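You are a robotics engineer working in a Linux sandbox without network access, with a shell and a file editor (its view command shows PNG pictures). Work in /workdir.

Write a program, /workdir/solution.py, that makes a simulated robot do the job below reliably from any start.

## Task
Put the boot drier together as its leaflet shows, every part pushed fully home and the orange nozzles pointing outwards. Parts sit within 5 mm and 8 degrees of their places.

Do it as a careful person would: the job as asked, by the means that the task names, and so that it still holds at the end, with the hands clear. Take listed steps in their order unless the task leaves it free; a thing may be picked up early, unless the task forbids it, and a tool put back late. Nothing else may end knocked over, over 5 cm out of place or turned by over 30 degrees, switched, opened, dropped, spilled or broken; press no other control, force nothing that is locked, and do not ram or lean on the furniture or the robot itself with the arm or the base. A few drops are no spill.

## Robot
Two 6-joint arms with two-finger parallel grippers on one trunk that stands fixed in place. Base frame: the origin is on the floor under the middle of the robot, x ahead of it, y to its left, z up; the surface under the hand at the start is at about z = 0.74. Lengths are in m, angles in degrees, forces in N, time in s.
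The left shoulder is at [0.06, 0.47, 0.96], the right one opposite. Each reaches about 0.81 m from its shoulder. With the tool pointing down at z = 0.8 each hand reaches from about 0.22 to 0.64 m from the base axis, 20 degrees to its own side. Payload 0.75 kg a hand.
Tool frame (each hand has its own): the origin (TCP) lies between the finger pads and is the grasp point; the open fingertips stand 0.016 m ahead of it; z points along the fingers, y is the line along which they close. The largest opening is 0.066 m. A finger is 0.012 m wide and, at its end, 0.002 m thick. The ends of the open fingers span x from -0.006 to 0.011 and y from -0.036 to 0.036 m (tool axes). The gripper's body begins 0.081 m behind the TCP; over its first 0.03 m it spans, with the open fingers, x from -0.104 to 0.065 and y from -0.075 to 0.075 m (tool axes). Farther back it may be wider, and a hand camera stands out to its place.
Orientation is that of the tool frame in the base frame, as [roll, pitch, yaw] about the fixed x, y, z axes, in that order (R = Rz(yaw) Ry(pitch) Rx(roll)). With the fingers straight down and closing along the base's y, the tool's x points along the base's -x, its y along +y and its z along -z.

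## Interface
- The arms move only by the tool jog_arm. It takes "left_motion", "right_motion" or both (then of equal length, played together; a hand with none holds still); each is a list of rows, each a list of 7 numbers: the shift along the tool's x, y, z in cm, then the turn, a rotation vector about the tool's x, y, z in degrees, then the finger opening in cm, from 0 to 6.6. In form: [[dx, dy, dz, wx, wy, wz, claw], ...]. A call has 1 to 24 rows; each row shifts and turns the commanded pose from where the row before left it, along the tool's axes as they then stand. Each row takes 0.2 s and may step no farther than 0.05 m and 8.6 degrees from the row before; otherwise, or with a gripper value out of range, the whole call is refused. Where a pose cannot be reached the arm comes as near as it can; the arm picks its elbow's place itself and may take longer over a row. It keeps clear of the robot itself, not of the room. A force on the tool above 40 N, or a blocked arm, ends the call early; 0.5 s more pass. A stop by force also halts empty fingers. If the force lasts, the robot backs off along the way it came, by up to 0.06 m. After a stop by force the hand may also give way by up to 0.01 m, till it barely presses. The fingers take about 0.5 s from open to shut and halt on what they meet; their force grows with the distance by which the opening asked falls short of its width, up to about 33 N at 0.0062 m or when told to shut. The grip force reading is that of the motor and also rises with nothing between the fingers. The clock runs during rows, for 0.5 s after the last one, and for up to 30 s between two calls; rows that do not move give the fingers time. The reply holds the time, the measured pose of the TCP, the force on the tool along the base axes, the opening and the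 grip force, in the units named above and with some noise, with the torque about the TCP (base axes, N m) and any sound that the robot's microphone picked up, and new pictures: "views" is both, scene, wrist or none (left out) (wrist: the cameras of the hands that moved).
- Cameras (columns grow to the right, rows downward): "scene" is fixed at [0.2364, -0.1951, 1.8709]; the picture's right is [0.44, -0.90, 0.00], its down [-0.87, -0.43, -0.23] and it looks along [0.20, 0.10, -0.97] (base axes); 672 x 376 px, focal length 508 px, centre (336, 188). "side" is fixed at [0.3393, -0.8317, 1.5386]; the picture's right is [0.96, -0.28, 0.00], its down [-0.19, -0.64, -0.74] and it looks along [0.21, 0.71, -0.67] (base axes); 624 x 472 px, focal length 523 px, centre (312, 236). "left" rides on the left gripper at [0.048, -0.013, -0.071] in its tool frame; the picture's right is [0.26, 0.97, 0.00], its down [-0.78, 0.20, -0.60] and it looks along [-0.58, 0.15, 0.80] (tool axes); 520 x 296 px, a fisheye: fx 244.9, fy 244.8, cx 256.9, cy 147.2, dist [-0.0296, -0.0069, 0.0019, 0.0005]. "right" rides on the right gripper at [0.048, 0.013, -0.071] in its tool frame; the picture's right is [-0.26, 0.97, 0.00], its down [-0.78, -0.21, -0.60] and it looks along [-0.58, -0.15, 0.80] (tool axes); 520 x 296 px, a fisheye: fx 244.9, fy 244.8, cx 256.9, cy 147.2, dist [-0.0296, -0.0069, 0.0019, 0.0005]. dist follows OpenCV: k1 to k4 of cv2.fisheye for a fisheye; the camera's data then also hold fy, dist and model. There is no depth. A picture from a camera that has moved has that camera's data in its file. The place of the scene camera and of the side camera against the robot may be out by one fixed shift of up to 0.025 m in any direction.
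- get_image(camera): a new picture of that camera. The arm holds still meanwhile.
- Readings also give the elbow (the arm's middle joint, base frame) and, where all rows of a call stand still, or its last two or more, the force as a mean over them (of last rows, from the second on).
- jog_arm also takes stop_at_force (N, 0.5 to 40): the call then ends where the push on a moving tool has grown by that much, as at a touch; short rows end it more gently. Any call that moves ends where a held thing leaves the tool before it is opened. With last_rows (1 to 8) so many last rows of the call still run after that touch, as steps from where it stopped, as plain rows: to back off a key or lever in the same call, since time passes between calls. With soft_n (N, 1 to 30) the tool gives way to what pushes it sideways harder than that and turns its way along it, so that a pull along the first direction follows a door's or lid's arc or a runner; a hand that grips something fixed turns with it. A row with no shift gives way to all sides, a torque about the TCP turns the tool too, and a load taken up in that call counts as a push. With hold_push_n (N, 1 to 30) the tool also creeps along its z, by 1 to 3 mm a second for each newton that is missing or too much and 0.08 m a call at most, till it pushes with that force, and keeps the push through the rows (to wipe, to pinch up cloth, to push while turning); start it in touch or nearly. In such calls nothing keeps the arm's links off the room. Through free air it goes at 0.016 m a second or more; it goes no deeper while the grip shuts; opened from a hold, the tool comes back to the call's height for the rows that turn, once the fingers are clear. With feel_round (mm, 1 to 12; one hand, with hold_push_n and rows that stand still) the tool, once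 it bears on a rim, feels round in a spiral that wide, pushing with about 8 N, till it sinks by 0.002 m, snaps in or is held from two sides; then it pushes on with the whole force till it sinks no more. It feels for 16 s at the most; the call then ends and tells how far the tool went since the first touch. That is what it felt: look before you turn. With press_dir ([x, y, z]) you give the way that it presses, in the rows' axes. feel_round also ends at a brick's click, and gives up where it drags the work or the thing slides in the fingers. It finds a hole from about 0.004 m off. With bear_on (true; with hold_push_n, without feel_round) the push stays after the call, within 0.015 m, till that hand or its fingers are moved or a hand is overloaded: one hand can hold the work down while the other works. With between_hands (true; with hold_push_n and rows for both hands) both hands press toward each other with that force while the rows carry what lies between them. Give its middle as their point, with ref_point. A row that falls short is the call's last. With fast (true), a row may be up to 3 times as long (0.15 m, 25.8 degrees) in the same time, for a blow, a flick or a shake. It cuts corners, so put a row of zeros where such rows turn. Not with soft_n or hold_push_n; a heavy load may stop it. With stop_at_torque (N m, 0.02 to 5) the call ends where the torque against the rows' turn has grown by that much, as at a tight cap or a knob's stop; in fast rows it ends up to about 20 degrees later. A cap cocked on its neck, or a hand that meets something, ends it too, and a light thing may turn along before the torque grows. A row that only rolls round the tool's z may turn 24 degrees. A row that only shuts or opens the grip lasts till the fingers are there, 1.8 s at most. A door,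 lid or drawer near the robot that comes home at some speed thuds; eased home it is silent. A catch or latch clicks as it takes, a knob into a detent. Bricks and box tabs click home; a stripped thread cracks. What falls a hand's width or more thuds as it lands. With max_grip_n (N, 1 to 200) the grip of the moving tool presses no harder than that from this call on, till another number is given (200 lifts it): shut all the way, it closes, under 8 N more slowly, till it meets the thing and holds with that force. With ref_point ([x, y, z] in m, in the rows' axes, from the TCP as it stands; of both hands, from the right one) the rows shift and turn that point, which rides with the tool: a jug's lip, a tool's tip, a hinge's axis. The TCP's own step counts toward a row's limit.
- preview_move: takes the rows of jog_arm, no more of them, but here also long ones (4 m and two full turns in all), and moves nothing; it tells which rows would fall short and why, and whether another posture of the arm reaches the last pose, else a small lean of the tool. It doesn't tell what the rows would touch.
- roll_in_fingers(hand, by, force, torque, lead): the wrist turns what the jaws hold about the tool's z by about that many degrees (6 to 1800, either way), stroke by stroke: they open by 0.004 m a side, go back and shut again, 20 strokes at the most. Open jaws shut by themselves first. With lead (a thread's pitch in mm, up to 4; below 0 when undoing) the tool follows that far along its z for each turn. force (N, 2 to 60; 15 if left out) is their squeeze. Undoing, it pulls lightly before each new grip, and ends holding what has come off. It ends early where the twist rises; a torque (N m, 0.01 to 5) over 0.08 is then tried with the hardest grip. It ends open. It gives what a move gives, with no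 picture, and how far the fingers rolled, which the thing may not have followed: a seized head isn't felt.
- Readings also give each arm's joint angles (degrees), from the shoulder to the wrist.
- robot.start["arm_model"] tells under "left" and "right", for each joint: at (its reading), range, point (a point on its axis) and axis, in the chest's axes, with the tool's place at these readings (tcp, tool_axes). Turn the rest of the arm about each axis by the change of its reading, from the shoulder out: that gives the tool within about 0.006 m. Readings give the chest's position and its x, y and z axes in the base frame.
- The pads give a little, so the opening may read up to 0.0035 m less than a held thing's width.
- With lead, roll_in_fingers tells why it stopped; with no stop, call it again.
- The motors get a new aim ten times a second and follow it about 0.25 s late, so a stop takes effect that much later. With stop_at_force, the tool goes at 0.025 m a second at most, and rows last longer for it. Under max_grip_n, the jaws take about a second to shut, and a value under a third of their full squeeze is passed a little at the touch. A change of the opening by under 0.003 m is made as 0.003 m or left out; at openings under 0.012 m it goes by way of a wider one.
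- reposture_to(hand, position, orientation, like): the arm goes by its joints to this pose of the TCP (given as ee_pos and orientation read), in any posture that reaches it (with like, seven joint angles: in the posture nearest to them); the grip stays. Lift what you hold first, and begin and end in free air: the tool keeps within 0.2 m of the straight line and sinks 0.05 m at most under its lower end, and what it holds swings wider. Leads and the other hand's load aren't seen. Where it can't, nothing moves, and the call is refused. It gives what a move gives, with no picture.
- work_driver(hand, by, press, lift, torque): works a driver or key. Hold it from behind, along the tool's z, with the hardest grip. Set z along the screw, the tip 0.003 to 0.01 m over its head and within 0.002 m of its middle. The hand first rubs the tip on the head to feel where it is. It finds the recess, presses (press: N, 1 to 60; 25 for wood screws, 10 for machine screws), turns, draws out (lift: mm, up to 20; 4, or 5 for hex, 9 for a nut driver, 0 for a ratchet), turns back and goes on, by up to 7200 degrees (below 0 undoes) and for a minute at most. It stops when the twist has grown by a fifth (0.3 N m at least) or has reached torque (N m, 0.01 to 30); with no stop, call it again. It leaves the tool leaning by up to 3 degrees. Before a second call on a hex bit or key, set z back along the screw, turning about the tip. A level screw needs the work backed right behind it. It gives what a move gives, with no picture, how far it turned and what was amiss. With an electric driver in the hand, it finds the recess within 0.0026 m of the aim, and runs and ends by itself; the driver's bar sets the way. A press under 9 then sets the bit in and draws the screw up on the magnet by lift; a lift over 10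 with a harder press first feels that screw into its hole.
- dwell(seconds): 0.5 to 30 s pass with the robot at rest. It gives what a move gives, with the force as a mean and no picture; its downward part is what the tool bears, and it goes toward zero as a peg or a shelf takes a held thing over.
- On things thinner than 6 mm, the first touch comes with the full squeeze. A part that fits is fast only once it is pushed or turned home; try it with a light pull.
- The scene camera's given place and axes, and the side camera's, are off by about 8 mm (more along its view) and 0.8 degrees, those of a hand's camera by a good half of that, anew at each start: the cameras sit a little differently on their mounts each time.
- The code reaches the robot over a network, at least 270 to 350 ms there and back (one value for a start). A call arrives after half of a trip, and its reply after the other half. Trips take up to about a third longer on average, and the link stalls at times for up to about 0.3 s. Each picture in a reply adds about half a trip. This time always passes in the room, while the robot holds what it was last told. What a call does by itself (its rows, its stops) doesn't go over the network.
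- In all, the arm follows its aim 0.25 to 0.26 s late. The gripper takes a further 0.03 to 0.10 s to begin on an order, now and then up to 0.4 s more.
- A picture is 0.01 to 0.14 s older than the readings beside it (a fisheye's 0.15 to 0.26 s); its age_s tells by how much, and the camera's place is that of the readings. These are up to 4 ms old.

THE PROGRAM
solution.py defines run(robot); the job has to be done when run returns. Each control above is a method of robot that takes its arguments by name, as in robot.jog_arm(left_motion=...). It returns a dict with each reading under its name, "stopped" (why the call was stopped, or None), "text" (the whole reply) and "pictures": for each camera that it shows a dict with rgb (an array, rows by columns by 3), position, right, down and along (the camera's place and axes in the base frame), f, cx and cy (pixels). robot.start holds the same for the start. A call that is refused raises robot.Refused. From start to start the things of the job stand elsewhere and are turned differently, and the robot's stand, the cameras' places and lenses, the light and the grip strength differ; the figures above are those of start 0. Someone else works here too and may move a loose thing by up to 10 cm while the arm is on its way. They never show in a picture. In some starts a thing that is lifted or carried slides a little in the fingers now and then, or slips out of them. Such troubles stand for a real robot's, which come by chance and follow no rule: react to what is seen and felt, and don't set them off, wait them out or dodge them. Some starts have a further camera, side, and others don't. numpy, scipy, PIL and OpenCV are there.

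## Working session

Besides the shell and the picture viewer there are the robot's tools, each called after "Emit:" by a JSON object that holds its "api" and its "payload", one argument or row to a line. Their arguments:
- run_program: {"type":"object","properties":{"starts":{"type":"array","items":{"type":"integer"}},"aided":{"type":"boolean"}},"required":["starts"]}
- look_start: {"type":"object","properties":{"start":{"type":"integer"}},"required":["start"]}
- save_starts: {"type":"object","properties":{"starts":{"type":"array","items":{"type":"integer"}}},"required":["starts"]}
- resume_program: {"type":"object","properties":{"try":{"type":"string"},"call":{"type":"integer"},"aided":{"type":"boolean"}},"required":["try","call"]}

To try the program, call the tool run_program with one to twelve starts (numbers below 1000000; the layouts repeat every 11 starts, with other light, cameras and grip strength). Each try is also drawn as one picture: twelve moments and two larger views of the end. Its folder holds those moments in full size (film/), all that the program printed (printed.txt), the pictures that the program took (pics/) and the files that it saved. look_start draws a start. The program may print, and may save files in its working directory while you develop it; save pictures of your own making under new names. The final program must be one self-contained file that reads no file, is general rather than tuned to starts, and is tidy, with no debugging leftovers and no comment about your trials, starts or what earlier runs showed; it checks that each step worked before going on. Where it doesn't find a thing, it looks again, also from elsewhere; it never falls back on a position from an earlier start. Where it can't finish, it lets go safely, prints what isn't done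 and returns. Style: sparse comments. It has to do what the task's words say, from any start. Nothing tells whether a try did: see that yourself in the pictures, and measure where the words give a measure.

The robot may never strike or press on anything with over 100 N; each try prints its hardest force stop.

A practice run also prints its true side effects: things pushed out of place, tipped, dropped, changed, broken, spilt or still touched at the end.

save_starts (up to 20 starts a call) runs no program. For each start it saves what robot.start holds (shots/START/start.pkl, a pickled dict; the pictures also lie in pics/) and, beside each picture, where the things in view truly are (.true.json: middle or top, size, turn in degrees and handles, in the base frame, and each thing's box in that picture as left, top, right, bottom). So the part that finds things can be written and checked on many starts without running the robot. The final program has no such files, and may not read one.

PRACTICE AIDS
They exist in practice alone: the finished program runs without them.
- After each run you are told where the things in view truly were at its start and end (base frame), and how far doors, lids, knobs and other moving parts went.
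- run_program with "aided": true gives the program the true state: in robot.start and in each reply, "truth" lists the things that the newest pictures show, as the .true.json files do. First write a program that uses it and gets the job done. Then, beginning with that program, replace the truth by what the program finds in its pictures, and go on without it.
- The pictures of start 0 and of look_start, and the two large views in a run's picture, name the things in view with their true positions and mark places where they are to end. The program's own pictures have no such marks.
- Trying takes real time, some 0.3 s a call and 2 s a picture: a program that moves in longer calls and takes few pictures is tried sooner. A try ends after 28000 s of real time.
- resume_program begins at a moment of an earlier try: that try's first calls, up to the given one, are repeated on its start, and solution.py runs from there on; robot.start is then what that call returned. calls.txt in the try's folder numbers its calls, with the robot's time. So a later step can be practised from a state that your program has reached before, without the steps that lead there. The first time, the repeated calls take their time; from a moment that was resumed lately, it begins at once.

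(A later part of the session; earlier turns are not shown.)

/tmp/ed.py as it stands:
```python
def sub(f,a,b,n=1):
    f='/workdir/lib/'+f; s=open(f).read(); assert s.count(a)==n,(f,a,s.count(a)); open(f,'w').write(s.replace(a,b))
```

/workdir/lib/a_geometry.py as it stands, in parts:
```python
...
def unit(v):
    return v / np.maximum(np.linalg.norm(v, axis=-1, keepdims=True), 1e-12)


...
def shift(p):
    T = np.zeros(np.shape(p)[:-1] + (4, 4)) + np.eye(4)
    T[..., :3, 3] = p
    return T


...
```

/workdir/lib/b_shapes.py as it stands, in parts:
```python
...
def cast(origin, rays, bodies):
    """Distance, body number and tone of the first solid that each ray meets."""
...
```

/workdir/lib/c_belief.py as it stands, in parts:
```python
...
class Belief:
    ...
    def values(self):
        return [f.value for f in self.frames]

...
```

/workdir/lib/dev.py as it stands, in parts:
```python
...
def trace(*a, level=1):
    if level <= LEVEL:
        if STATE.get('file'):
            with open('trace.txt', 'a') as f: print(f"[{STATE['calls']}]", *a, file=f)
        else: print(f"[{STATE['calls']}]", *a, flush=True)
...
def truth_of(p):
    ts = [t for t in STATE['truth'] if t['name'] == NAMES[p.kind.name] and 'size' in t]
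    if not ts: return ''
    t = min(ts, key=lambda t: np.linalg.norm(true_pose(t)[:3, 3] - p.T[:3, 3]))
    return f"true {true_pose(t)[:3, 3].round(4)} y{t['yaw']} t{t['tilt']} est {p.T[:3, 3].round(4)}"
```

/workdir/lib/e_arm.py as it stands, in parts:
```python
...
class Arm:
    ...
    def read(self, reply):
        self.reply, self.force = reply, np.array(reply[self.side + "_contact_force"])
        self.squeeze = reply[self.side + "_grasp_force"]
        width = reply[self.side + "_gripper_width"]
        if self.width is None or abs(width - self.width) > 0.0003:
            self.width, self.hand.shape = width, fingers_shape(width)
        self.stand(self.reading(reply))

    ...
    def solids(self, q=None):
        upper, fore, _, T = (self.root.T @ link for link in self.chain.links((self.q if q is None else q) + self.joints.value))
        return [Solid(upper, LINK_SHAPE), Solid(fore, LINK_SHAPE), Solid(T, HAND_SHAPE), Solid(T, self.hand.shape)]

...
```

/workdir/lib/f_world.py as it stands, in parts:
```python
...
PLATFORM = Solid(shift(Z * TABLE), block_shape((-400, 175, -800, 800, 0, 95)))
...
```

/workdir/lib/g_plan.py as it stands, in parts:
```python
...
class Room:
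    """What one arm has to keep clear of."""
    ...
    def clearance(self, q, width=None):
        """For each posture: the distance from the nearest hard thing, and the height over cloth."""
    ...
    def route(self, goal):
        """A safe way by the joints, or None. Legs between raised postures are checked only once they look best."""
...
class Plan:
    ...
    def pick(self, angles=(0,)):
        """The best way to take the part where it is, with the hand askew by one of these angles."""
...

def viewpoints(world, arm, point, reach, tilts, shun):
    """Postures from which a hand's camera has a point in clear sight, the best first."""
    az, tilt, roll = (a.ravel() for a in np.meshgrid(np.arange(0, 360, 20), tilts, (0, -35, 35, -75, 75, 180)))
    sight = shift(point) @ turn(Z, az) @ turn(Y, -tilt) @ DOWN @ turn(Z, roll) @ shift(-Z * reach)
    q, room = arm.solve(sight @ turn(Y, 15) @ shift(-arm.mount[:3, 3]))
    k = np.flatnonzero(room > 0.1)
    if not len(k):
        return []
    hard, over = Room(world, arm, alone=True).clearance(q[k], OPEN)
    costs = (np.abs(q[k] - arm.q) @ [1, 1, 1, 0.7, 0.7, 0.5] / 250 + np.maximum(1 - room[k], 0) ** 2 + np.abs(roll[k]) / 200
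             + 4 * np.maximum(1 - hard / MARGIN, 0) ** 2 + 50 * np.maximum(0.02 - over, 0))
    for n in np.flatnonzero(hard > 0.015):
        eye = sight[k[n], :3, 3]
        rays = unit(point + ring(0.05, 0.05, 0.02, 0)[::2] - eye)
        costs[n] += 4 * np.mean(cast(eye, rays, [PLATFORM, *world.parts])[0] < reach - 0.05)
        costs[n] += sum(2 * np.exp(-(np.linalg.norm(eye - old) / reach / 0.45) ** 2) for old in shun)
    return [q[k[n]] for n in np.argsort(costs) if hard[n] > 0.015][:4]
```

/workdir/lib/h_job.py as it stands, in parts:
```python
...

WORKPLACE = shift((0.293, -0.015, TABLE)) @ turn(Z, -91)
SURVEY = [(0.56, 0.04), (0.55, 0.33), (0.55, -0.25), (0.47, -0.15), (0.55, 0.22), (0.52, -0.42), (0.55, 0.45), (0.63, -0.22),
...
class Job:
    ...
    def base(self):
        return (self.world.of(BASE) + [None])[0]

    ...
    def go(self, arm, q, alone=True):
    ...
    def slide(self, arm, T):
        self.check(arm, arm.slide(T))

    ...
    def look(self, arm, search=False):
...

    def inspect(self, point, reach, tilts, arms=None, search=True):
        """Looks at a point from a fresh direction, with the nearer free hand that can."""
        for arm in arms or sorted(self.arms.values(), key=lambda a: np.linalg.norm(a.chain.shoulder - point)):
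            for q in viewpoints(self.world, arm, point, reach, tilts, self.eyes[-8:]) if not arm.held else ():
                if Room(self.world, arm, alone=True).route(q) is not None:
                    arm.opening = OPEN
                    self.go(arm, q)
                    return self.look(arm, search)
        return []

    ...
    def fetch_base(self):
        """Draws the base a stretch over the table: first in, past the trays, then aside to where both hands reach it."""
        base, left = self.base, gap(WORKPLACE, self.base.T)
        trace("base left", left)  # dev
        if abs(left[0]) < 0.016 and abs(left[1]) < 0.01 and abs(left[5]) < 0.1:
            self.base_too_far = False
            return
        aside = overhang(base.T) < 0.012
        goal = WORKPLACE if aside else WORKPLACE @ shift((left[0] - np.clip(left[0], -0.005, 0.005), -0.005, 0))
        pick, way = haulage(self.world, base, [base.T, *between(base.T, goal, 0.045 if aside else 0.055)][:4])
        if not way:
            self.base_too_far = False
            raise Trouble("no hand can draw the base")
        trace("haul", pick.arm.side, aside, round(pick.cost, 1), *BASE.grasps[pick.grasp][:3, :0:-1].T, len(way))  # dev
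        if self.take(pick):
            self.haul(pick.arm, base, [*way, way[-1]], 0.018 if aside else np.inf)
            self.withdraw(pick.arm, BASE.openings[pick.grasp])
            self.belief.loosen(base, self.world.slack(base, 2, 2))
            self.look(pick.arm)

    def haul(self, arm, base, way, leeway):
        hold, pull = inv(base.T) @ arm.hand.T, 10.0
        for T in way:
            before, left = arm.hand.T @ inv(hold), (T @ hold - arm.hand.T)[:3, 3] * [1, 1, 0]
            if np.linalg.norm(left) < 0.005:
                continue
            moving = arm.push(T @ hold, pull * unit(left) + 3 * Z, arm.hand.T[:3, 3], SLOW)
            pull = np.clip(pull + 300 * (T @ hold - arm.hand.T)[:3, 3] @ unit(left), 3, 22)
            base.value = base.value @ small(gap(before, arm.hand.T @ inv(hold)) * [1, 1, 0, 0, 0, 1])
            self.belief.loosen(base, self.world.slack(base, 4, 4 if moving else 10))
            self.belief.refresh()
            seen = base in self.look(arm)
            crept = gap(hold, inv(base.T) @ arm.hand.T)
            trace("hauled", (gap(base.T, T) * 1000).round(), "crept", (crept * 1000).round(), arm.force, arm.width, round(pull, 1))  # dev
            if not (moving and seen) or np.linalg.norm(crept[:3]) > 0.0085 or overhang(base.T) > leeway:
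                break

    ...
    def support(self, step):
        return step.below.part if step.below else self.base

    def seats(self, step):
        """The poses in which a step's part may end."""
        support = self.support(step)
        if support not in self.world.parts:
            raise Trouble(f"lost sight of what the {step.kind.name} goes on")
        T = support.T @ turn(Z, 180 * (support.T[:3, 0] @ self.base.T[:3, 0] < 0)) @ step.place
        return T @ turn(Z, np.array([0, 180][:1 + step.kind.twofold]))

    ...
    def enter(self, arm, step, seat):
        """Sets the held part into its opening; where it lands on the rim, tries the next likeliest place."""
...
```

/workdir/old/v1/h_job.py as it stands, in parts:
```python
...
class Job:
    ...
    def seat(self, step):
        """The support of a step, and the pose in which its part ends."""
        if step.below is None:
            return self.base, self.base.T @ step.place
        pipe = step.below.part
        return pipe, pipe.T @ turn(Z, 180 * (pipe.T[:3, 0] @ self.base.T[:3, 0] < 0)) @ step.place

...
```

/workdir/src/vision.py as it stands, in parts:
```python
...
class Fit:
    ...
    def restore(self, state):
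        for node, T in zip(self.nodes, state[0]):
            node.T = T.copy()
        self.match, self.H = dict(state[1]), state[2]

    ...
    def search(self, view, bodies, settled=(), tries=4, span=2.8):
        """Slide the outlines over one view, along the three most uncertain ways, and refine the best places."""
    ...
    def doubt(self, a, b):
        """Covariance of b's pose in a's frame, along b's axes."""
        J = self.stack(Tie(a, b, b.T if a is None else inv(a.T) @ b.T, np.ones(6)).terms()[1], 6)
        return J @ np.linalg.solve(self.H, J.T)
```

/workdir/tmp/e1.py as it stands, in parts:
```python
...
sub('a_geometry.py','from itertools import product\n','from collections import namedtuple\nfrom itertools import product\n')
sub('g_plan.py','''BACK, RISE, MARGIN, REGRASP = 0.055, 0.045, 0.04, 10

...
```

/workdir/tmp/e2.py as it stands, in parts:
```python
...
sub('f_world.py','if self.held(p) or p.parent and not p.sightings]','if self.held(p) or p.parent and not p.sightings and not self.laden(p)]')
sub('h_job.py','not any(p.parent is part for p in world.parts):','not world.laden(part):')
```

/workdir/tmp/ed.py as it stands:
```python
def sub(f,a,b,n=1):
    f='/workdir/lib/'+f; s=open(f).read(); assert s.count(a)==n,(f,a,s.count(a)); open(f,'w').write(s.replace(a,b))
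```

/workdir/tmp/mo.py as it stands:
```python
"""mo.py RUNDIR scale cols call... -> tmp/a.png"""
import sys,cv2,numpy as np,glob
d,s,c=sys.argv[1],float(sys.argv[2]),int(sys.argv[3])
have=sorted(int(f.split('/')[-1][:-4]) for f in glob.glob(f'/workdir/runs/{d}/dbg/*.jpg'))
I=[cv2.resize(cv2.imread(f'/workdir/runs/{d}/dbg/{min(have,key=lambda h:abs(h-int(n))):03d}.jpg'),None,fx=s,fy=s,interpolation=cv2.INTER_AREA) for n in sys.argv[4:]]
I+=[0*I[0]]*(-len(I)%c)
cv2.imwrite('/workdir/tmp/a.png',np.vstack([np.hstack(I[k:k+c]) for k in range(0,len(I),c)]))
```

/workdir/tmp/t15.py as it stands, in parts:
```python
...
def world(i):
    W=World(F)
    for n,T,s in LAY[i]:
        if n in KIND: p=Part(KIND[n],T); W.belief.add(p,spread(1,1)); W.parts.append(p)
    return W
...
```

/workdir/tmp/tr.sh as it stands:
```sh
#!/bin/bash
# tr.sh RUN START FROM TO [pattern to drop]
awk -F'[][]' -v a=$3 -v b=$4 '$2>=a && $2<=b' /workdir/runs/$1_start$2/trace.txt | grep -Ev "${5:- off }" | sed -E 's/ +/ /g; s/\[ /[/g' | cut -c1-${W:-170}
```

```bash
cd /workdir && grep -l "feel_round" -r --include=*.py . ; grep -l "feel" runs/*/trace.txt runs/*/printed.txt; cat tmp/fil.py; cat stress.txt; cat runs/015_start22/solution.py | tail -20; cat > tmp/t46.py <<'E'
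"""Statistics of blocked plunges."""
import glob,re,numpy as np,sys
V=lambda s: np.array(s.split(),float)
for d in sorted(sum([glob.glob(f'runs/{r}_*') for r in sys.argv[1:]],[])):
    L=open(d+'/trace.txt').read().split('\n'); cur=None
    for i,l in enumerate(L):
        if 'FETCH' in l: f=re.sub(r'\[.*?\]','',l,2); seq=[]
        if 'plunge' in l: doubt=V(re.findall(r'\[(.*?)\]',l)[-1]); seq.append([V(re.findall(r'\[(.*?)\]',l)[2]),V(re.findall(r'\[(.*?)\]',L[i+1])[1]) if 'sink' in L[i+1] else np.zeros(6),doubt])
        if ('SEATED' in l or 'would not' in l) and len(seq)>1:
            print(d[-2:],re.sub(' +',' ',f)[7:50],seq[0][2][:2],' '.join(f"({a[0]:.0f},{a[1]:.0f}>{b[0]:.1f},{b[1]:.1f},{b[2]:.0f})" for a,b,_ in seq[:1]+seq[1:][-3:]),len(seq))
E
python tmp/t46.py 024 025
```

```text
./runs/013_start22/solution.py
./runs/016_start22/solution.py
./runs/017_start22/solution.py
runs/013_start22/trace.txt
import sys,glob,re
name=sys.argv[1]
for d in sorted(sum([glob.glob(f'/workdir/runs/{r}_start*') for r in sys.argv[2:]],[])):
    on=False
    try: L=open(d+'/trace.txt').read().split('\n')
    except Exception: continue
    for l in L:
        if 'DELIVER' in l: on=name in l; on and print('==',d.split('/')[-1])
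        if on and re.search('plunge|sink|blocked|SEATED',l): print(re.sub(' +',' ',l)[:150])
        if 'SEATED' in l: on=False
import random
_rng = random.Random(int(os.getcwd().split('start')[-1].split('_')[0]) + 1)
_go, _deliver = Job.go, Job.deliver
def go(self, arm, q, alone=True):
    part = arm.held
    if part and getattr(self, 'drop_at', None) is not None:
        share, self.drop_at = self.drop_at, None
        path = [arm.q, *Room(self.world, arm).route(q)]
        fine = np.vstack([np.linspace(a, b, 20)[1:] for a, b in zip(path, path[1:])])
        if share > 0.02: arm.follow(list(fine[:max(1, int(share * len(fine)))][::-1][::6][::-1]))
        dev.trace('DROP', part.kind.name, round(share, 2), part.T[:3, 3].round(3))
        arm.grip(min(OPEN, arm.width + 0.012)); arm.grip(0.0); self.patience += 1
        raise Trouble('test drop')
    _go(self, arm, q, alone)
def deliver(self, arm, step):
    done = self.__dict__.setdefault('tried', [])
    if self.steps.index(step) not in done:
        done.append(self.steps.index(step))
        if _rng.random() < 0.4: self.drop_at = _rng.choice([0, 0, _rng.random(), _rng.random(), 1])
    _deliver(self, arm, step)
Job.go, Job.deliver = go, deliver
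main=h_job.run
import os; os.environ['OMP_NUM_THREADS']='1'; os.environ['OPENBLAS_NUM_THREADS']='1'
import sys; sys.path.insert(0,'/workdir/lib')
import cv2; cv2.setNumThreads(1)
import dev
from h_job import *
import h_job
def run(robot): dev.guarded(main, robot)
def main(robot):
    job=dev.restore('/workdir/runs/011_start22/ck/195.pkl',robot); arm=job.arms['left']; part=arm.held
    arm.slide(shift(Z*0.04)@arm.hand.T); arm.anchor(); a0=arm.aim.copy()
    show=lambda s: trace(s,(arm.aim-arm.q).round(2))
    for j,st in ((4,0.06),(5,0.15)):
        out=[]; q0=arm.q
        for k in range(16): arm.drive([arm.aim+np.eye(6)[j]*st]); out.append((arm.q-q0)[j])
        trace(j,st,np.round(out,2))
    arm.drive([a0+[0,1.6,0,0,0,0]]); arm.drive([a0]); show('zero')
    for d in ([0,0,2.5,0,-2.2,0],[0,0,0,0,0,0])*2:
        arm.drive([a0+d]); show(str(d))
        arm.drive([a0+d+np.eye(6)[1]*s for s in (0.3,0)*3]); show('  dither j2')
        arm.drive([a0+d+np.eye(6)[5]*s for s in (1,0)*3]); show('  dither j6')
35 paddle 1.8 right 0 [ 0.643 0. -0.766] 0.03 [1.  0.9] (-1,0>-0.1,0.9,10) (-0,0>0.3,0.2,10) 2
35 paddle 3.0 right 0 [ 0. -0.5 -0.866] 0.066 [0.8 0.8] (-0,-0>1.9,-0.5,17) (-1,1>-0.2,1.2,8) 2
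36 long pipe 0.0 left 0 [ 0. -0.342 -0.94 ] 0. [0.7 1. ] (2,0>-2.2,-4.2,18) (-2,1>-1.2,-2.9,16) (-2,0>-0.2,-4.0,16) (2,-2>0.6,-3.0,13) 5
37 filter 11.4 right 0 [ 0. -0.342 -0.94 ] 0.0 [0.7 0.8] (-0,0>4.0,-2.8,35) (0,-1>3.2,-1.1,34) (0,2>1.9,0.6,33) 3
37 long pipe 0.0 left 0 [-0.5 0. -0.866] 0.062 [1.4 1.2] (-0,0>-4.1,-1.9,17) (1,-1>0.7,-0.5,11) 2
37 long pipe 0.0 left 0 [ 0. -0.342 -0.94 ] 0. [0.7 1. ] (0,0>-2.8,-6.6,17) (-1,-1>-0.3,-3.3,15) 2
39 long pipe 0.0 left 0 [-0.5 0. -0.866] 0.062 [1.5 1. ] (-1,-0>-2.7,-0.9,19) (1,1>2.3,0.9,10) 2
39 long pipe 0.0 left 0 [ 0. -0.342 -0.94 ] 0. [0.7 1. ] (0,-1>0.2,-2.5,18) (-1,0>-1.6,-6.4,17) (1,-1>1.0,-1.0,15) (1,2>1.3,-1.2,10) 4
40 filter 2.5 right 0 [ 0. 0.342 -0.94 ] 0.039 [0.6 0.7] (-0,-0>2.2,-1.0,34) (1,0>2.1,-1.1,34) 2
40 long pipe 0.0 left 0 [-0.5 0. -0.866] 0.062 [1.4 1. ] (0,0>-0.6,-2.8,19) (-2,2>-8.8,-0.1,18) (-1,1>-3.5,-1.1,19) (2,-1>1.0,-0.2,15) 4
40 short pipe 1.6 left 0 [ 0. 0.342 -0.94 ] 0. [0.6 0.7] (0,-0>3.7,1.4,20) (0,2>-0.3,-0.4,8) 2
40 paddle 1.8 right 0 [ 0.643 0. -0.766] 0.03 [1.  0.8] (-0,0>2.9,0.1,16) (0,-2>3.5,-2.8,18) (0,1>0.3,3.2,7) 3
44 paddle 2.6 right 0 [ 0.342 0. -0.94 ] 0.03 [0.7 0.6] (0,0>-0.1,2.4,18) (-0,-0>-1.9,-0.5,12) 2
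46 long pipe 0.0 left 0 [ 0. -0.342 -0.94 ] 0. [0.7 1. ] (-0,0>-2.3,-5.9,18) (2,0>0.5,-2.6,15) 2
47 long pipe 0.0 left 0 [ 0. -0.342 -0.94 ] 0. [0.6 0.9] (-0,0>-0.0,-7.2,18) (1,-1>1.1,-0.9,8) 2
48 long pipe 0.0 left 0 [ 0. -0.342 -0.94 ] 0. [0.7 1. ] (0,1>-1.6,-3.1,18) (-2,3>-0.2,-1.7,16) (3,-1>1.6,-4.4,19) (-4,-1>-5.2,-3.7,18) 10
48 nozzle 0.6 right 0 [ 0.5 0. -0.866] 0.0625  [1.  0.7] (-1,-0>5.8,0.7,19) (-1,-2>2.9,-1.3,18) (-2,2>0.3,1.8,18) (-1,-3>0.4,-2.3,18) 10
48 nozzle 0.0 right 0 [ 0.5 0. -0.866] 0.0625  [1.1 1. ] (-0,0>0.4,-0.2,18) (1,1>4.1,2.2,17) (-3,1>0.2,-1.0,17) (3,-1>3.0,-0.5,9) 6
48 nozzle 0.7 right 0 [-0.342 0. -0.94 ] 0.062 [0.8 0.7] (1,0>-4.5,-0.8,16) (-1,-0>-5.2,-0.9,17) (0,-1>0.1,-2.1,8) 3
54 filter 5.1 right 0 [ 0. -0.5 -0.866] 0.0395 [0.5 1.2] (-0,-0>2.3,-1.3,34) (-1,3>1.0,1.6,31) 2
54 long pipe 0.0 left 0 [ 0. -0.342 -0.94 ] 0. [0.7 1. ] (1,1>-5.1,-4.6,18) (-1,-0>1.1,-1.5,10) 2
54 nozzle 1.2 right 0 [-0.643 0. -0.766] 0.062 [1.  0.8] (0,-1>-3.0,1.0,17) (0,2>-1.5,0.4,10) 2
57 short pipe 0.0 left 0 [ 0. 0.342 -0.94 ] 0. [0.6 0.8] (0,-0>5.7,3.2,18) (-2,1>0.4,0.5,10) 2
57 paddle 3.0 right 0 [ 0. -0.342 -0.94 ] 0.06 [0.5 0.7] (-0,0>1.1,-2.0,16) (-1,-0>-1.1,-0.8,10) 2/workdir/tmp/t46.py:7: DeprecationWarning: 'count' is passed as positional argument
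  if 'FETCH' in l: f=re.sub(r'\[.*?\]','',l,2); seq=[]
```

```bash
cd /workdir && for r in 013 016 017; do echo "== $r"; tail -n +8 runs/${r}_start22/solution.py | cut -c1-260; cut -c1-330 runs/${r}_start22/trace.txt | grep -v " off " | head -14; done; python - <<'E'
import glob,re,collections
C=collections.defaultdict(list)
for d in sorted(glob.glob('runs/02[145]_*')):
    for l in open(d+'/trace.txt'):
        if 'FETCH' in l:
            m=re.search(r'FETCH (\D+) \S+ (\w+) \[.*?\] \d+ \[(.*?)\]',l); key=(m.group(1),m.group(2),*[round(float(x),1)+0 for x in m.group(3).split()[:2]]); n=0
        if 'plunge' in l: n+=1
        if 'SEATED' in l or 'would not' in l: C[key].append(n)
for k in sorted(C): print(k,C[k])
E
```

```text
== 013
def main(robot):
    job=dev.restore('/workdir/runs/011_start22/ck/195.pkl',robot); arm=job.arms['left']; part=arm.held; step=job.steps[2]
    S=job.seat(step)[1]; S=S if S[:3,0]@part.T[:3,0]>0 else S@turn(Z,180)
    goal=lambda up,x=0,y=0: S@shift((x/1000,y/1000,up))
    at=lambda: (gap(goal(0), part.T) * 1000).round(1)
    tol=np.array([0.4, 0.4, 1.5, 10, 10, 10]) / 1000
    arm.anchor()
    for x,y in [(0,0),(1,0),(2,0),(3,0),(-1,0),(-2,0),(-3,0),(0,1),(0,2),(0,3),(0,-1),(0,-2),(0,-3),(0,0)]:
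        arm.slide(goal(0.034,x,y)@inv(part.value))
        T=goal(0.0235,x,y); arm.slide(T@inv(part.value)); a0=at(); arm.settle(T@inv(part.value),T[:3,3],tol,4); a=at()
        arm.drive(arm.aims(arm.solve(between(arm.hand.T,goal(0.013,x,y)@inv(part.value),0.003))[0]))
        trace((x,y),a0[:3],a[:3],'->',at(),arm.force)
        arm.drive(arm.aims(arm.solve(between(arm.hand.T,goal(0.028,x,y)@inv(part.value),0.003))[0]))
    job.look(arm); trace(at(), gap(S,job.seat(step)[1])*1000); trace(arm.sag,arm.play)
    for x,y in [(2.5,0),(-2.5,0),(0,2.5),(0,-2.5)]:
        T=goal(0.0235,x,y); arm.slide(T@inv(part.value)); arm.settle(T@inv(part.value),T[:3,3],tol,4); a=at()
        arm.jog(arm.rest(2),hold_push_n=8,feel_round=4,press_dir=(-Z@arm.hand.T[:3,:3]).tolist())
        trace('feel',(x,y),a[:3],'->',at(),arm.force,arm.reply['time_s'])
        arm.jog([[*(np.r_[0,0,1.0]@arm.hand.T[:3,:3]).tolist(),0,0,0,0]]*4); trace(at()); arm.anchor(); job.look(arm); trace(at())
[203] (0, 0) [ 0.6 -0.1 24.5] [-0.6 -0.6 21.8] -> [-0.6  1.1 14.1 -3.5  1.9 -1.9] [ 0.8 -1.1  2.2]
[208] (1, 0) [-0.3 -1.7 21.6] [ 1.   0.1 23.9] -> [ 3.3  1.1 20.4  4.1 -7.6  0.1] [ 5.1 -5.7 11.7]
[216] (2, 0) [ 3.2  0.1 22.3] [ 2.4 -0.4 21.9] -> [ 3.3  0.5 20.1  5.7 -5.9  1.2] [ 4.3 -5.2 12.4]
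[224] (3, 0) [ 3.9  2.6 28.5] [ 3.8 -1.  23.2] -> [ 3.1 -1.5 20.1 -1.6 -3.2  1.3] [ 3.6 -4.4 14.8]
[232] (-1, 0) [-0.8  0.1 25.6] [-1.3 -1.4 25. ] -> [-0.8 -0.3 13.2  6.9 -1.1  4.6] [ 1.4 -2.5  2.5]
[237] (-2, 0) [-1.6  1.6 24.5] [-2.2 -0.  22.4] -> [-0.9 -1.  12.1  0.1 -5.8  0.4] [ 2.2 -3.9  2.1]
[245] (-3, 0) [-3.   0.4 25.1] [-4.1 -1.2 20.7] -> [-3.8 -1.3 20.  -7.1 -3.1  4.8] [ 4.6 -2.9 12.3]
[250] (0, 1) [ 0.7  2.4 24.6] [-0.1  1.3 22.5] -> [ 1.2  2.7 20.1  3.4 -1.9  3.9] [ 4.7 -4.5 13.1]
[258] (0, 2) [ 0.6  2.4 21.7] [-0.2  1.5 23.5] -> [-0.5 -0.1 14.  -9.2  1.6 -0.5] [-1.6  1.5  1.5]
[265] (0, 3) [ 1.2  4.8 22.9] [-0.   3.3 22.5] -> [-0.1  3.7 19.9 -1.6 -6.2  6.7] [ 4.4 -3.8 13. ]
[270] (0, -1) [ 0.3  0.3 24.4] [-0.1 -0.9 22.5] -> [ 0.2 -0.1 13.6  3.1  1.1 -1. ] [0.8 0.2 3. ]
[278] (0, -2) [-2.4 -4.6 20.2] [-0.8 -1.1 23. ] -> [ 0.2 -0.1 18.   5.2 -3.8  0.1] [ 7.4 -7.5  5.2]
[286] (0, -3) [ 1.4 -2.6 26.8] [-0.6 -3.4 23.9] -> [ 0.5 -3.7 20.   1.8 -5.3  4. ] [ 3.4 -2.7 11.7]
[294] (0, 0) [ 0.4 -0.4 24.8] [-0.5  0.2 20.9] -> [  2.4   2.1  19.9   5.6 -10.5   5.2] [ 8.5 -7.7  6.1]
== 016
K=np.array([5,5,5,1,1,0.5])
def main(robot):
    job=dev.restore('/workdir/runs/011_start22/ck/195.pkl',robot); arm=job.arms['left']; part=arm.held
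    step=job.steps[1]
    flips=turn(Z,np.array([0,180])); flip=np.argmin([np.linalg.norm(gap(job.seat(step)[1]@f,part.T)[3:]) for f in flips])
    goal=lambda up: shift(Z*up)@job.seat(step)[1]@flips[flip]
    def show(s): trace(s,(adjoint(pose(goal(0)[:3,:3]))@gap(goal(0),part.T)*1000).round(1),arm.force,arm.reply['left_ft_torque'],'load',(arm.aim-arm.q-arm.sag).round(2),arm.width)
    def creep(up):
        path=arm.solve(between(arm.hand.T,goal(up)@inv(part.value),0.002))[0]
        return arm.drive(arm.aims(path))
    show('start')
    creep(step.depth+0.002); show('low'); job.look(arm); show('seen')
    T=goal(step.depth+0.002); arm.settle(T@inv(part.value),T[:3,3],np.array([0.7,0.7,2,14,14,14])/1000); show('settled')
    creep(step.depth-0.008); show('in')
    if (part.T-goal(0))[2,3]>step.depth-0.005:
        arm.jog(arm.rest(2),hold_push_n=8,feel_round=4,press_dir=(-Z@arm.reading(arm.reply)[:3,:3]).tolist()); arm.aim=arm.q.copy(); show('felt')
    else:
        creep(0); show('bottom')
    for F in (8,14,20,26,32,38):
        J=adjoint(shift(-part.T[:3,3])@arm.hand.T)@arm.joints.rates()
        tau=-F*J[2]*180/np.pi
        a=arm.q+arm.sag+tau/K
        ok=arm.drive(np.linspace(arm.aim,a,4)[1:]); show(f'F{F}'); trace('     tau',tau.round(2))
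        w=np.r_[arm.force,arm.reply['left_ft_torque']]; Jt=adjoint(pose(arm.hand.T[:3,:3]))@arm.joints.rates()*180/np.pi
        trace('     meas',(-w@Jt).round(2))
        if not ok: break
    job.look(arm); show('seen'); report(job)
    arm.relax(); show('relaxed')
    job.release(arm,0.066,job.base); job.look(arm); show('released'); report(job)
[195] start [ -2.9 139.6  27.   -3.   -5.1  -0.3] [ 6.6 -8.8 -0.3] [0.09, -0.07, 0.08] load [ 0.16 -0.57  0.44  0.07  0.1  -0.12] 0.0411
[199] low [-14.9  55.    6.2  -3.7  -9.2  30.1] [3.9 3.  3.5] [0.26, -0.16, -0.22] load [ 1.76  3.52 -6.    0.93  2.89  1.17] 0.0411
[200] track [('long ', 0.65, 32), ('base', 0.94, 216)] 10.7
[200] seen [ -9.   54.6   6.3  -8.9 -47.4  28.8] [3.9 3.  3.5] [0.26, -0.16, -0.22] load [ 1.76  3.37 -5.72  0.84  2.81  1.13] 0.0411
[202] settled [-32.2  54.    5.1   4.7   7.   11.6] [ 3.9 -1.7  7.4] [0.32, -0.28, -0.09] load [ 0.31  2.03 -3.94  0.12  1.27  0.37] 0.0411
[204] in [-39.9  50.9   3.1   5.6  15.6   0.1] [ 0.6  2.7 11.1] [0.61, -0.1, 0.03] load [ 0.05  2.9  -3.81 -0.48  0.43 -0.42] 0.0411
[206] bottom [-48.9  43.8  -6.4   4.2  16.9 -21.3] [-3.3  4.3 12.6] [0.12, -0.19, 0.09] load [-1.33  0.94  0.21 -1.11 -1.49 -1.12] 0.0411
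[207] F8 [-66.4  46.2 -16.3  35.1  38.9 -37. ] [ 2.  -6.7  6.7] [0.15, -0.2, 0.1] load [-1.33  3.15 -6.49 -0.39  2.16  0.52] 0.0411
[207]      tau [ 0.01  4.36  1.98 -0.54 -0.28 -0.  ]
[207]      meas [-0.34  3.98  2.55 -0.39  1.08 -0.16]
[208] F14 [-79.8  48.9 -25.7  65.5  53.5 -56.6] [-1.3 -1.3  7. ] [0.01, -0.2, -0.05] load [-1.18 -0.14  1.77 -1.04 -1.95 -0.6 ] 0.0411
[208]      tau [ 0.02  7.5   3.37 -0.97 -0.67 -0.02]
[208]      meas [-0.96  3.9   1.86 -0.58 -0.13  0.03]
[209] F20 [-87.5  57.7 -49.3 114.1  63.7 -54.3] [1.  1.3 2.7] [-0.07, 0.0, 0.02] load [-0.69  1.87 -3.58 -0.35  0.99 -0.01] 0.0411
== 017
K=np.array([5,5,5,1,1,0.5])
def main(robot):
    job=dev.restore('/workdir/runs/011_start22/ck/195.pkl',robot); arm=job.arms['left']; part=arm.held
    step=job.steps[2]
    flips=turn(Z,np.array([0,180])); flip=np.argmin([np.linalg.norm(gap(job.seat(step)[1]@f,part.T)[3:]) for f in flips])
    goal=lambda up: shift(Z*up)@job.seat(step)[1]@flips[flip]
    def show(s): trace(s,(adjoint(pose(goal(0)[:3,:3]))@gap(goal(0),part.T)*1000).round(1),arm.force,arm.reply['left_ft_torque'],'load',(arm.aim-arm.q-arm.sag).round(2),arm.width)
    def creep(up):
        path=arm.solve(between(arm.hand.T,goal(up)@inv(part.value),0.002))[0]
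        return arm.drive(arm.aims(path))
    show('start')
    creep(step.depth+0.002); show('low'); job.look(arm); show('seen')
    T=goal(step.depth+0.002); arm.settle(T@inv(part.value),T[:3,3],np.array([0.7,0.7,2,14,14,14])/1000); show('settled')
    creep(step.depth-0.008); show('in')
    if (part.T-goal(0))[2,3]>step.depth-0.005:
        arm.jog(arm.rest(2),hold_push_n=8,feel_round=4,press_dir=(-Z@arm.reading(arm.reply)[:3,:3]).tolist()); arm.aim=arm.q.copy(); show('felt')
    else:
        creep(0); show('bottom')
    for F in (8,14,20,26,32,38):
        J=adjoint(shift(-part.T[:3,3])@arm.hand.T)@arm.joints.rates()
        tau=-F*J[2]*180/np.pi
        a=arm.q+arm.sag+tau/K
        ok=arm.drive(np.linspace(arm.aim,a,4)[1:]); show(f'F{F}'); trace('     tau',tau.round(2))
        w=np.r_[arm.force,arm.reply['left_ft_torque']]; Jt=adjoint(pose(arm.hand.T[:3,:3]))@arm.joints.rates()*180/np.pi
        trace('     meas',(-w@Jt).round(2))
        if not ok: break
    job.look(arm); show('seen'); report(job)
    arm.relax(); show('relaxed')
    job.release(arm,0.066,job.base); job.look(arm); show('released'); report(job)
[195] start [ 0.4 -0.4 27.1 -3.  -5.1 -0.3] [ 6.6 -8.8 -0.3] [0.09, -0.07, 0.08] load [ 0.16 -0.57  0.44  0.07  0.1  -0.12] 0.0411
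[196] low [ 0.9 -2.2 21.5 -4.9 -4.2  3.5] [ 0.4 -1.   2.5] [0.11, 0.03, 0.02] load [-0.21  0.62  0.39  0.06  0.22 -0.37] 0.0411
[197] track [('long ', 0.95, 60), ('filte', 0.77, 25), ('base', 0.95, 174)] 0.4
[197] seen [ 0.7 -2.3 21.7 -5.3 -0.7  4. ] [ 0.4 -1.   2.5] [0.11, 0.03, 0.02] load [-0.17  0.61  0.38  0.    0.25 -0.35] 0.0411
[200] settled [ 0.2  0.6 21.8  6.8  3.1 -0.7] [-4.   5.2 -0.9] [-0.01, 0.12, -0.12] load [-0.16  0.22 -0.16 -0.01  0.02  0.07] 0.0411
[201] in [ 0.6  0.6 10.6  3.3  1.2  0.8] [ 6.3 -8.1  0. ] [0.25, 0.16, 0.01] load [-0.11 -0.89  0.56  0.06 -0.34 -0.26] 0.0411
[202] bottom [0.4 0.7 2.2 2.9 3.  2.2] [ 4.4 -5.8 11.1] [0.7, 0.02, 0.0] load [-0.    0.48  0.95  0.03 -0.86 -0.41] 0.0411
[203] F8 [0.3 0.8 2.2 2.9 3.  2.2] [ 0.1 -1.7  8.7] [0.47, 0.17, 0.01] load [-0.    0.81  0.34 -0.43 -0.34  0.  ] 0.0411
[203]      tau [ 0.01  3.87  2.01 -0.43 -0.36 -0.  ]
[203]      meas [-0.41  3.81  2.06 -0.48 -0.55 -0.17]
[204] F14 [0.5 0.6 2.1 3.2 1.2 2.3] [-5.7  7.8 11.5] [-0.04, -0.02, 0.07] load [-0.04  1.36  0.69 -0.67 -0.56 -0.04] 0.0411
[204]      tau [ 0.01  6.77  3.52 -0.75 -0.63 -0.  ]
[204]      meas [-0.07  5.27  0.68 -0.39 -2.32 -0.05]
[205] F20 [0.4 0.6 2.1 3.2 1.2 2.3] [-2.5  2.3 17.9] [-0.01, 0.22, 0.0] load [-0.    1.95  0.98 -1.06 -0.89 -0.01] 0.0411
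('filter', 'right', 0.0, -0.6) [1, 1]
('filter', 'right', 0.0, -0.5) [1, 1, 1, 1, 2]
('filter', 'right', 0.0, -0.3) [1, 1, 1, 3, 1, 1, 1, 1]
('filter', 'right', 0.0, 0.3) [2, 2]
('filter', 'right', 0.3, 0.0) [1]
('long pipe', 'left', -0.5, 0.0) [3, 1, 1, 1, 2, 1, 2, 4, 1, 1, 1]
('long pipe', 'left', -0.3, 0.0) [1, 1, 1, 1]
('long pipe', 'left', 0.0, -0.3) [1, 1, 2, 1, 5, 2, 1, 4, 1, 1, 2, 2, 10, 2, 1]
('long pipe', 'left', 0.0, 0.0) [1]
('long pipe', 'left', 0.5, 0.0) [1]
('long pipe', 'left', 0.9, 0.0) [1]
('nozzle', 'right', -0.9, 0.0) [1, 1]
('nozzle', 'right', -0.6, 0.0) [1, 1, 1, 1, 2]
('nozzle', 'right', -0.3, 0.0) [1, 3]
('nozzle', 'right', -0.2, 0.0) [1, 1]
('nozzle', 'right', 0.0, 0.0) [1, 1]
('nozzle', 'right', 0.2, 0.0) [1, 1]
('nozzle', 'right', 0.3, 0.0) [3, 1, 1, 1]
('nozzle', 'right', 0.5, 0.0) [1, 1, 1, 1, 1, 1, 10, 6, 1]
('nozzle', 'right', 0.6, 0.0) [1, 1, 1]
('nozzle', 'right', 0.8, 0.0) [1]
('paddle', 'right', -0.3, 0.0) [1, 1, 1, 1, 1]
('paddle', 'right', 0.0, -0.5) [2]
('paddle', 'right', 0.0, -0.3) [1, 1, 2]
('paddle', 'right', 0.3, 0.0) [1, 1, 2, 1]
('paddle', 'right', 0.6, 0.0) [1, 1, 1, 2, 1, 1, 1, 3, 1, 1, 1, 1, 1, 1]
('paddle', 'right', 0.8, 0.0) [1]
('paddle', 'right', 0.9, 0.0) [1, 1]
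('short pipe', 'left', 0.0, -0.3) [1, 1, 1]
('short pipe', 'left', 0.0, 0.3) [1, 2, 1, 1, 1, 1, 1, 1, 1, 1, 1, 1, 1, 1, 2, 1, 1, 1, 1, 1, 1, 1, 1, 1, 1, 1, 2]
```

```bash
cd /workdir && grep -v " off " runs/013_start22/trace.txt | tail -n +15 | cut -c1-420 | sed -E 's/ +/ /g'; ls runs/025_start48/ck | tr '\n' ' '; ls runs/025_start48 runs/025_start48/pics | head -20
```

```text
[296] track [('long ', 0.94, 58), ('filte', 0.76, 25), ('base', 0.95, 167)] 0.9
[296] [-0. -0.2 25.2 -3.2 1.5 4.3] [-0.009 -0.027 -0.003 0.106 -0.12 -0.024]
[296] [ 0.131 -0.85 -1.369 0.312 0.186 0.025] [0.19 0.745 0.378 0.133 0.109 0.249]
[301] >> jog_arm None ['the left tool went since the first touch: [0.0017, 0.0003, -0.0004]']
[301] feel (2.5, 0) [ 2.8 -0.4 22.4] -> [ 6.3 2.5 19.9 -0.7 -15.4 -36. ] [-4.2 4.3 9.4] 538.2
[302] [ 0.5 6.5 47.9 2.3 3.5 -35.8]
[304] track [('long ', 0.59, 97), ('filte', 0.78, 22), ('base', 0.95, 151)] 16.9
[304] [ 1.1 1.9 52.6 -41.4 4.3 -34.2]
[309] >> jog_arm stopped in row 2 (left hand): it sank and bears again, or is held from two sides; the commanded pose is now the measured one ['the left tool went since the first touch: [-0.0045, 0.0007, -0.0178]']
[309] feel (-2.5, 0) [-2.8 0.4 24.9] -> [ 0.7 -2.3 3.5 21. -23.9 -1.8] [ 6.1 -6.2 4.5] 556.2
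[310] [ -2.8 -6.5 30.5 7.9 -11.3 -8.8]
[312] track [('long ', 0.89, 78), ('filte', 0.77, 27), ('base', 0.96, 164)] 4.0
[312] [-3.2 -4.2 31.1 23.9 -5.4 -9. ]
[318] >> jog_arm stopped in row 2 (left hand): it sank and bears again, or is held from two sides; the commanded pose is now the measured one ['the left tool went since the first touch: [-0.0071, -0.0027, -0.0175]']
[318] feel (0, 2.5) [ 0.2 2.1 25.1] -> [ 0.9 -0.5 3.1 13.3 34.7 -15.2] [ 4.7 -5.9 0.6] 579.4
[319] [ -3.9 -6.1 31.5 -4.7 48.2 -25.6]
[321] track [('long ', 0.9, 37), ('filte', 0.78, 27), ('base', 0.95, 165)] 1.9
[321] [ -3. -3.2 31.9 8.9 46.5 -21.4]
[327] >> jog_arm None ['the left tool went since the first touch: [0.0, -0.0003, -0.0004]']
[327] feel (0, -2.5) [ 0.1 -2.7 23. ] -> [ 2.2 1.6 2.5 15. -25.3 20.1] [ 2.1 -1. 10.4] 610.2
[328] [-3.2 -5. 23. -4.1 -0.5 -2.9]
[330] track [('long ', 0.8, 41), ('filte', 0.78, 28), ('base', 0.95, 201)] 1.5
[330] [ -3.3 -6.1 23.3 -14.7 -0.2 -1.4]
0.pkl 101.pkl 116.pkl 136.pkl 153.pkl 163.pkl 17.pkl 173.pkl 191.pkl 202.pkl 224.pkl 236.pkl 247.pkl 264.pkl 277.pkl 292.pkl 305.pkl 320.pkl 332.pkl 349.pkl 35.pkl 365.pkl 378.pkl 392.pkl 396.pkl 413.pkl 423.pkl 435.pkl 446.pkl 456.pkl 472.pkl 482.pkl 499.pkl 509.pkl 521.pkl 53.pkl 540.pkl 558.pkl 570.pkl 586.pkl 601.pkl 608.pkl 626.pkl 640.pkl 653.pkl 666.pkl 684.pkl 699.pkl 70.pkl 718.pkl 729.pkl 741.pkl 754.pkl 768.pkl 781.pkl 793.pkl 804.pkl 814.pkl 832.pkl 843.pkl 856.pkl 86.pkl 869.pkl 881.pkl 890.pkl 901.pkl 913.pkl 923.pkl 932.pkl 943.pkl 949.pkl 953.pkl runs/025_start48:
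calls.txt
ck
dbg
film
film.png
loads.pkl
pics
printed.txt
solution.py
trace.txt

runs/025_start48/pics:
000_left.json
000_left.png
000_right.json
000_right.png
000_scene.json
000_scene.png
000_side.json
```

```bash
cd /workdir && cat > tmp/e3.py <<'E'
import sys; sys.path[:0]=['/workdir/tmp']
from ed import sub
sub('h_job.py','shift((0.293, -0.015','shift((0.297, -0.015')
sub('h_job.py','self.haul(pick.arm, base, [*way, way[-1]], 0.018','self.haul(pick.arm, base, way, 0.018')
sub('h_job.py','inv(base.T) @ arm.hand.T, 10.0','inv(base.T) @ arm.hand.T, 9.0')
sub('h_job.py','unit(left) + 3 * Z','unit(left) + 2 * Z')
sub('h_job.py','''            if np.linalg.norm(left) < 0.005:
                continue
''','')
sub('g_plan.py','def viewpoints(world, arm, point, reach, tilts, shun):','def viewpoints(world, arm, point, reach, tilts, shun, alone):')
sub('g_plan.py','''    hard, over = Room(world, arm, alone=True).clearance(q[k], OPEN)
''','''    hard, over = Room(world, arm, alone=alone).clearance(q[k], OPEN)
    screens = [PLATFORM, *world.parts] + [s for a in world.arms.values() if a is not arm and not alone for s in a.solids()]
''')
sub('g_plan.py','cast(eye, rays, [PLATFORM, *world.parts])[0] < reach','cast(eye, rays, screens)[0] < reach')
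sub('h_job.py','''    def inspect(self, point, reach, tilts, arms=None, search=True):
        """Looks at a point from a fresh direction, with the nearer free hand that can."""
        for arm in arms or sorted(self.arms.values(), key=lambda a: np.linalg.norm(a.chain.shoulder - point)):
            for q in viewpoints(self.world, arm, point, reach, tilts, self.eyes[-8:]) if not arm.held else ():
                if Room(self.world, arm, alone=True).route(q) is not None:
                    arm.opening = OPEN
                    self.go(arm, q)
''','''    def inspect(self, point, reach, tilts, arms=None, search=True, alone=True):
        """Looks at a point from a fresh direction, with the nearer free hand that can."""
        for arm in arms or sorted(self.arms.values(), key=lambda a: np.linalg.norm(a.chain.shoulder - point)):
            for q in viewpoints(self.world, arm, point, reach, tilts, self.eyes[-8:], alone) if not arm.held else ():
                if Room(self.world, arm, alone=alone).route(q) is not None:
                    arm.opening = OPEN
                    self.go(arm, q, alone)
''')
E
python tmp/e3.py; cat head.py - > solution.py <<'E'
def main(robot):
    job=dev.restore('/workdir/runs/025_start48/ck/264.pkl',robot); arm=job.arms['left']; part=arm.held
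    step=next(s for s in job.steps if not s.part)
    n=int(np.argmin([np.linalg.norm(gap(T,part.T)[3:]) for T in job.seats(step)])); seat=lambda: job.seats(step)[n]
    show=lambda s: trace(s,(gap(seat(),part.T)*1000).round(1),(np.sqrt(np.diag(job.belief.doubt(job.support(step), part))) * 1000).round(1),truth_of(part),'|',truth_of(job.support(step)))
    arm.slide(shift(Z*0.007)@arm.hand.T); job.look(arm); show('own')
    for k in range(4):
        job.inspect(part.T[:3,3],0.2,(50,62,74),search=False,alone=False); show('watched')
        job.look(arm); show('own')
    job.enter(arm,step,seat)
E
```

```text
(no output)
```

Emit:
{"api": "resume_program", "payload": {
  "try": "025_start48",
  "call": 264,
  "aided": true
}}

```text
start 48: the program ran to its end; ended at 849 s after 174 calls; force stops 0; side effects: boots long1 is still touched; picture: runs/026_start48/film.png
truly, at the start (base frame, m): boot drier base middle [0.598, 0.129, 0.777], turned -88.0 degrees; long pipe middle [0.602, 0.423, 0.823], turned -99.0 degrees; short pipe middle [0.513, 0.437, 0.788], turned -99.0 degrees; boot nozzle middle [0.524, -0.111, 0.783], turned -91.0 degrees; glove paddle middle [0.439, -0.113, 0.788], turned -91.0 degrees; long pipe middle [0.588, 0.334, 0.823], turned -99.0 degrees; short pipe middle [0.499, 0.348, 0.788], turned -99.0 degrees; boot nozzle middle [0.631, -0.241, 0.783], turned 75.0 degrees; glove paddle middle [0.539, -0.237, 0.788], turned -117.0 degrees; charcoal filter middle [0.623, -0.169, 0.774], turned -91.0 degrees; pipe tray middle [0.55, 0.386, 0.746], turned -99.0 degrees; yellow t-shirt middle [0.583, -0.451, 0.772], its own corners (two of the hem, then the upper outer ends) [[0.504, -0.455, 0.741], [0.576, -0.447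, 0.741], [0.632, -0.549, 0.741], [0.528, -0.374, 0.741]], the middle of its top edge [0.667, -0.473, 0.745], 21% lying open
truly, at the end (base frame, m): boot drier base middle [0.283, -0.014, 0.777], turned -91.0 degrees; long pipe middle [0.325, -0.085, 0.876], turned -91.0 degrees; short pipe middle [0.513, 0.437, 0.788], turned -99.0 degrees; boot nozzle middle [0.524, -0.112, 0.783], turned -91.0 degrees; glove paddle middle [0.439, -0.114, 0.788], turned -91.0 degrees; long pipe middle [0.33, 0.054, 0.906], turned -90.0 degrees; short pipe middle [0.499, 0.348, 0.788], turned -99.0 degrees; boot nozzle middle [0.631, -0.241, 0.783], turned 75.0 degrees; glove paddle middle [0.538, -0.237, 0.788], turned -117.0 degrees; charcoal filter middle [0.287, -0.014, 0.79], turned 89.0 degrees; nozzle tray middle [0.533, -0.168, 0.748], turned -91.0 degrees
EXC h_job.Trouble: the long pipe would not go in
```

```bash
cd /workdir; W=220 tmp/tr.sh 026 48 0 345 'off|probe|facing|hover|sink' | sed 's/ est / /g' | awk '/watched|own/{n++} n<9 || !/track|refit/';  python tmp/mo.py 026_start48 0.8 2 $(grep watched runs/026_start48/trace.txt | grep -oE '^\[[0-9]+' | tr -d '[')
```

```text
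[266] track [('base', 0.9, 22), ('nozzl', 0.92, 37), ('paddl', 0.91, 89), ('long ', 0.86, 41), ('short', 0.88, 27), ('short', 0.85, 21), ('paddl', 0.91, 56)] 0.3
[266] refit long pipe 0.77 122 
[266] own [1.8 1.3 25.2 -5.1 -16.5 -0.8] [0.6 0.9 0.6 7.3 4.5 8.1] true [0.327 0.055 0.822] y-89.0 t3 [0.335 0.055 0.822] | true [0.287 -0.014 0.74 ] y-91.0 t0 [0.294 -0.016 0.74 ]
[269] track [('base', 0.7, 86), ('filte', 0.59, 18), ('long ', 0.85, 50), ('short', 0.8, 13)] 2.0
[269] refit long pipe 0.84 91 JUMP[1,-3,-4,-37,-6,-12]
[269] watched [2.5 -1.4 21.2 -43. -22.7 -12.9] [1.2 1.7 1. 16.7 11.1 24.7] true [0.327 0.055 0.822] y-89.0 t3 [0.338 0.056 0.818] | true [0.287 -0.014 0.74 ] y-91.0 t0 [0.294 -0.016 0.74 ]
[270] track [('base', 0.9, 23), ('paddl', 0.9, 74), ('long ', 0.87, 41), ('short', 0.88, 27), ('short', 0.86, 22), ('paddl', 0.86, 28)] 0.1
[270] refit long pipe 0.63 155 
[270] own [1.6 -2.1 24.3 -42.6 -17.5 -6.1] [0.5 1. 0.5 9.6 4.7 13.6] true [0.327 0.055 0.822] y-89.0 t3 [0.338 0.055 0.821] | true [0.287 -0.014 0.74 ] y-91.0 t0 [0.294 -0.016 0.74 ]
[272] track [('base', 0.86, 88), ('short', 0.8, 19)] 0.4
[272] refit long pipe 0.84 73 
[272] watched [1.9 -2.5 24.3 -46.3 -19.4 1.7] [0.5 0.5 0.4 5.7 4.6 12.5] true [0.327 0.055 0.822] y-89.0 t3 [0.338 0.055 0.821] | true [0.287 -0.014 0.74 ] y-91.0 t0 [0.294 -0.016 0.74 ]
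[273] track [('base', 0.85, 22), ('nozzl', 0.73, 26), ('paddl', 0.91, 88), ('long ', 0.87, 41), ('short', 0.89, 27), ('short', 0.85, 22), ('paddl', 0.91, 56)] 0.3
[273] refit long pipe 0.74 133 
[273] own [1.9 -1.4 24.5 -37.4 -19.4 -2.6] [0.4 0.9 0.4 8.1 4.2 10.2] true [0.327 0.055 0.822] y-89.0 t3 [0.337 0.055 0.821] | true [0.287 -0.014 0.74 ] y-91.0 t0 [0.294 -0.016 0.74 ]
[275] track [('base', 0.87, 62), ('filte', 0.45, 20), ('long ', 0.86, 16)] 0.6
[275] refit filter 0.46 20 
[275] refit filter 0.46 20 
[275] refit long pipe 0.73 86 
[275] watched [2.1 -2.2 24.5 -42.2 -21.2 -1.4] [0.4 0.7 0.4 6.8 3.9 10.1] true [0.327 0.055 0.822] y-89.0 t3 [0.338 0.055 0.821] | true [0.287 -0.014 0.74 ] y-91.0 t0 [0.294 -0.016 0.74 ]
[276] track [('base', 0.87, 22), ('paddl', 0.9, 74), ('long ', 0.87, 41), ('short', 0.88, 27), ('short', 0.85, 22), ('paddl', 0.78, 40)] 0.1
[276] refit long pipe 0.75 131 
[276] own [2. -1.2 24.5 -33.2 -20.4 -4. ] [0.4 0.9 0.4 8.4 3.9 8.9] true [0.327 0.055 0.822] y-89.0 t3 [0.337 0.055 0.821] | true [0.287 -0.014 0.74 ] y-91.0 t0 [0.294 -0.016 0.74 ]
[279] track [('base', 0.72, 164), ('filte', 0.74, 44), ('long ', 0.89, 26), ('short', 0.88, 17)] 2.9
[279] refit long pipe 0.87 106 
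[279] watched [2.1 -1.6 24.7 -37.3 -20.7 -3. ] [0.4 0.6 0.3 5.7 3.7 8.7] true [0.327 0.055 0.822] y-89.0 t3 [0.338 0.055 0.821] | true [0.287 -0.014 0.74 ] y-91.0 t0 [0.294 -0.016 0.74 ]
[280] track [('base', 0.88, 22), ('nozzl', 0.92, 37), ('paddl', 0.91, 88), ('long ', 0.86, 41), ('short', 0.88, 27), ('short', 0.85, 22), ('paddl', 0.91, 56)] 0.1
[280] refit long pipe 0.74 128 
[280] own [1.9 -0.2 24.7 -24.3 -19.3 -4.3] [0.4 0.8 0.4 7.5 3.7 8.1] true [0.327 0.055 0.822] y-89.0 t3 [0.336 0.055 0.821] | true [0.287 -0.014 0.74 ] y-91.0 t0 [0.294 -0.016 0.74 ]
[291] plunge 0 [0. 0.] [1.9 1.3 20.6 11.2 8.3 -2.3] doubt [0.8 1. 0.7 7.5 4.5 8.1]
[294] blocked [-0.7 -1.7 18. 7.8 10.8 -6.8] true [0.331 0.055 0.815] y-89.0 t1 [0.338 0.052 0.815] true [0.287 -0.014 0.74 ] y-91.0 t0 [0.294 -0.016 0.74 ]
[307] plunge 1 [-0.25 -0.25] [-0.6 -0.2 21.6 -0.6 17.5 -4. ] doubt [0.7 0.9 0.6 7.4 4.3 7.6]
[309] blocked [-2.9 -2.3 18.5 -8.3 11.8 -9.9] true [0.331 0.053 0.816] y-89.0 t2 [0.338 0.05 0.815] true [0.287 -0.014 0.74 ] y-91.0 t0 [0.294 -0.016 0.74 ]
[321] plunge 2 [0.75 -1. ] [1. -0.8 21.2 3.3 -4.4 3.3] doubt [0.6 1. 0.6 9. 4.2 7.5]
[323] blocked [0.8 -3.7 17.8 -1.5 -2.6 -2. ] true [0.332 0.055 0.815] y-89.0 t1 [0.34 0.054 0.814] true [0.287 -0.014 0.74 ] y-91.0 t0 [0.294 -0.016 0.74 ]
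[337] plunge 3 [-0.75 1.5 ] [-0.6 1.4 21.8 0.5 4.8 -1.9] doubt [0.8 1.1 0.7 9.2 4.6 7.8]
[340] blocked [-0.1 0.4 15.7 -7.1 -0.3 -9.5] true [0.328 0.054 0.813] y-89.0 t0 [0.336 0.053 0.812] true [0.287 -0.014 0.74 ] y-91.0 t0 [0.294 -0.016 0.74 ]
```

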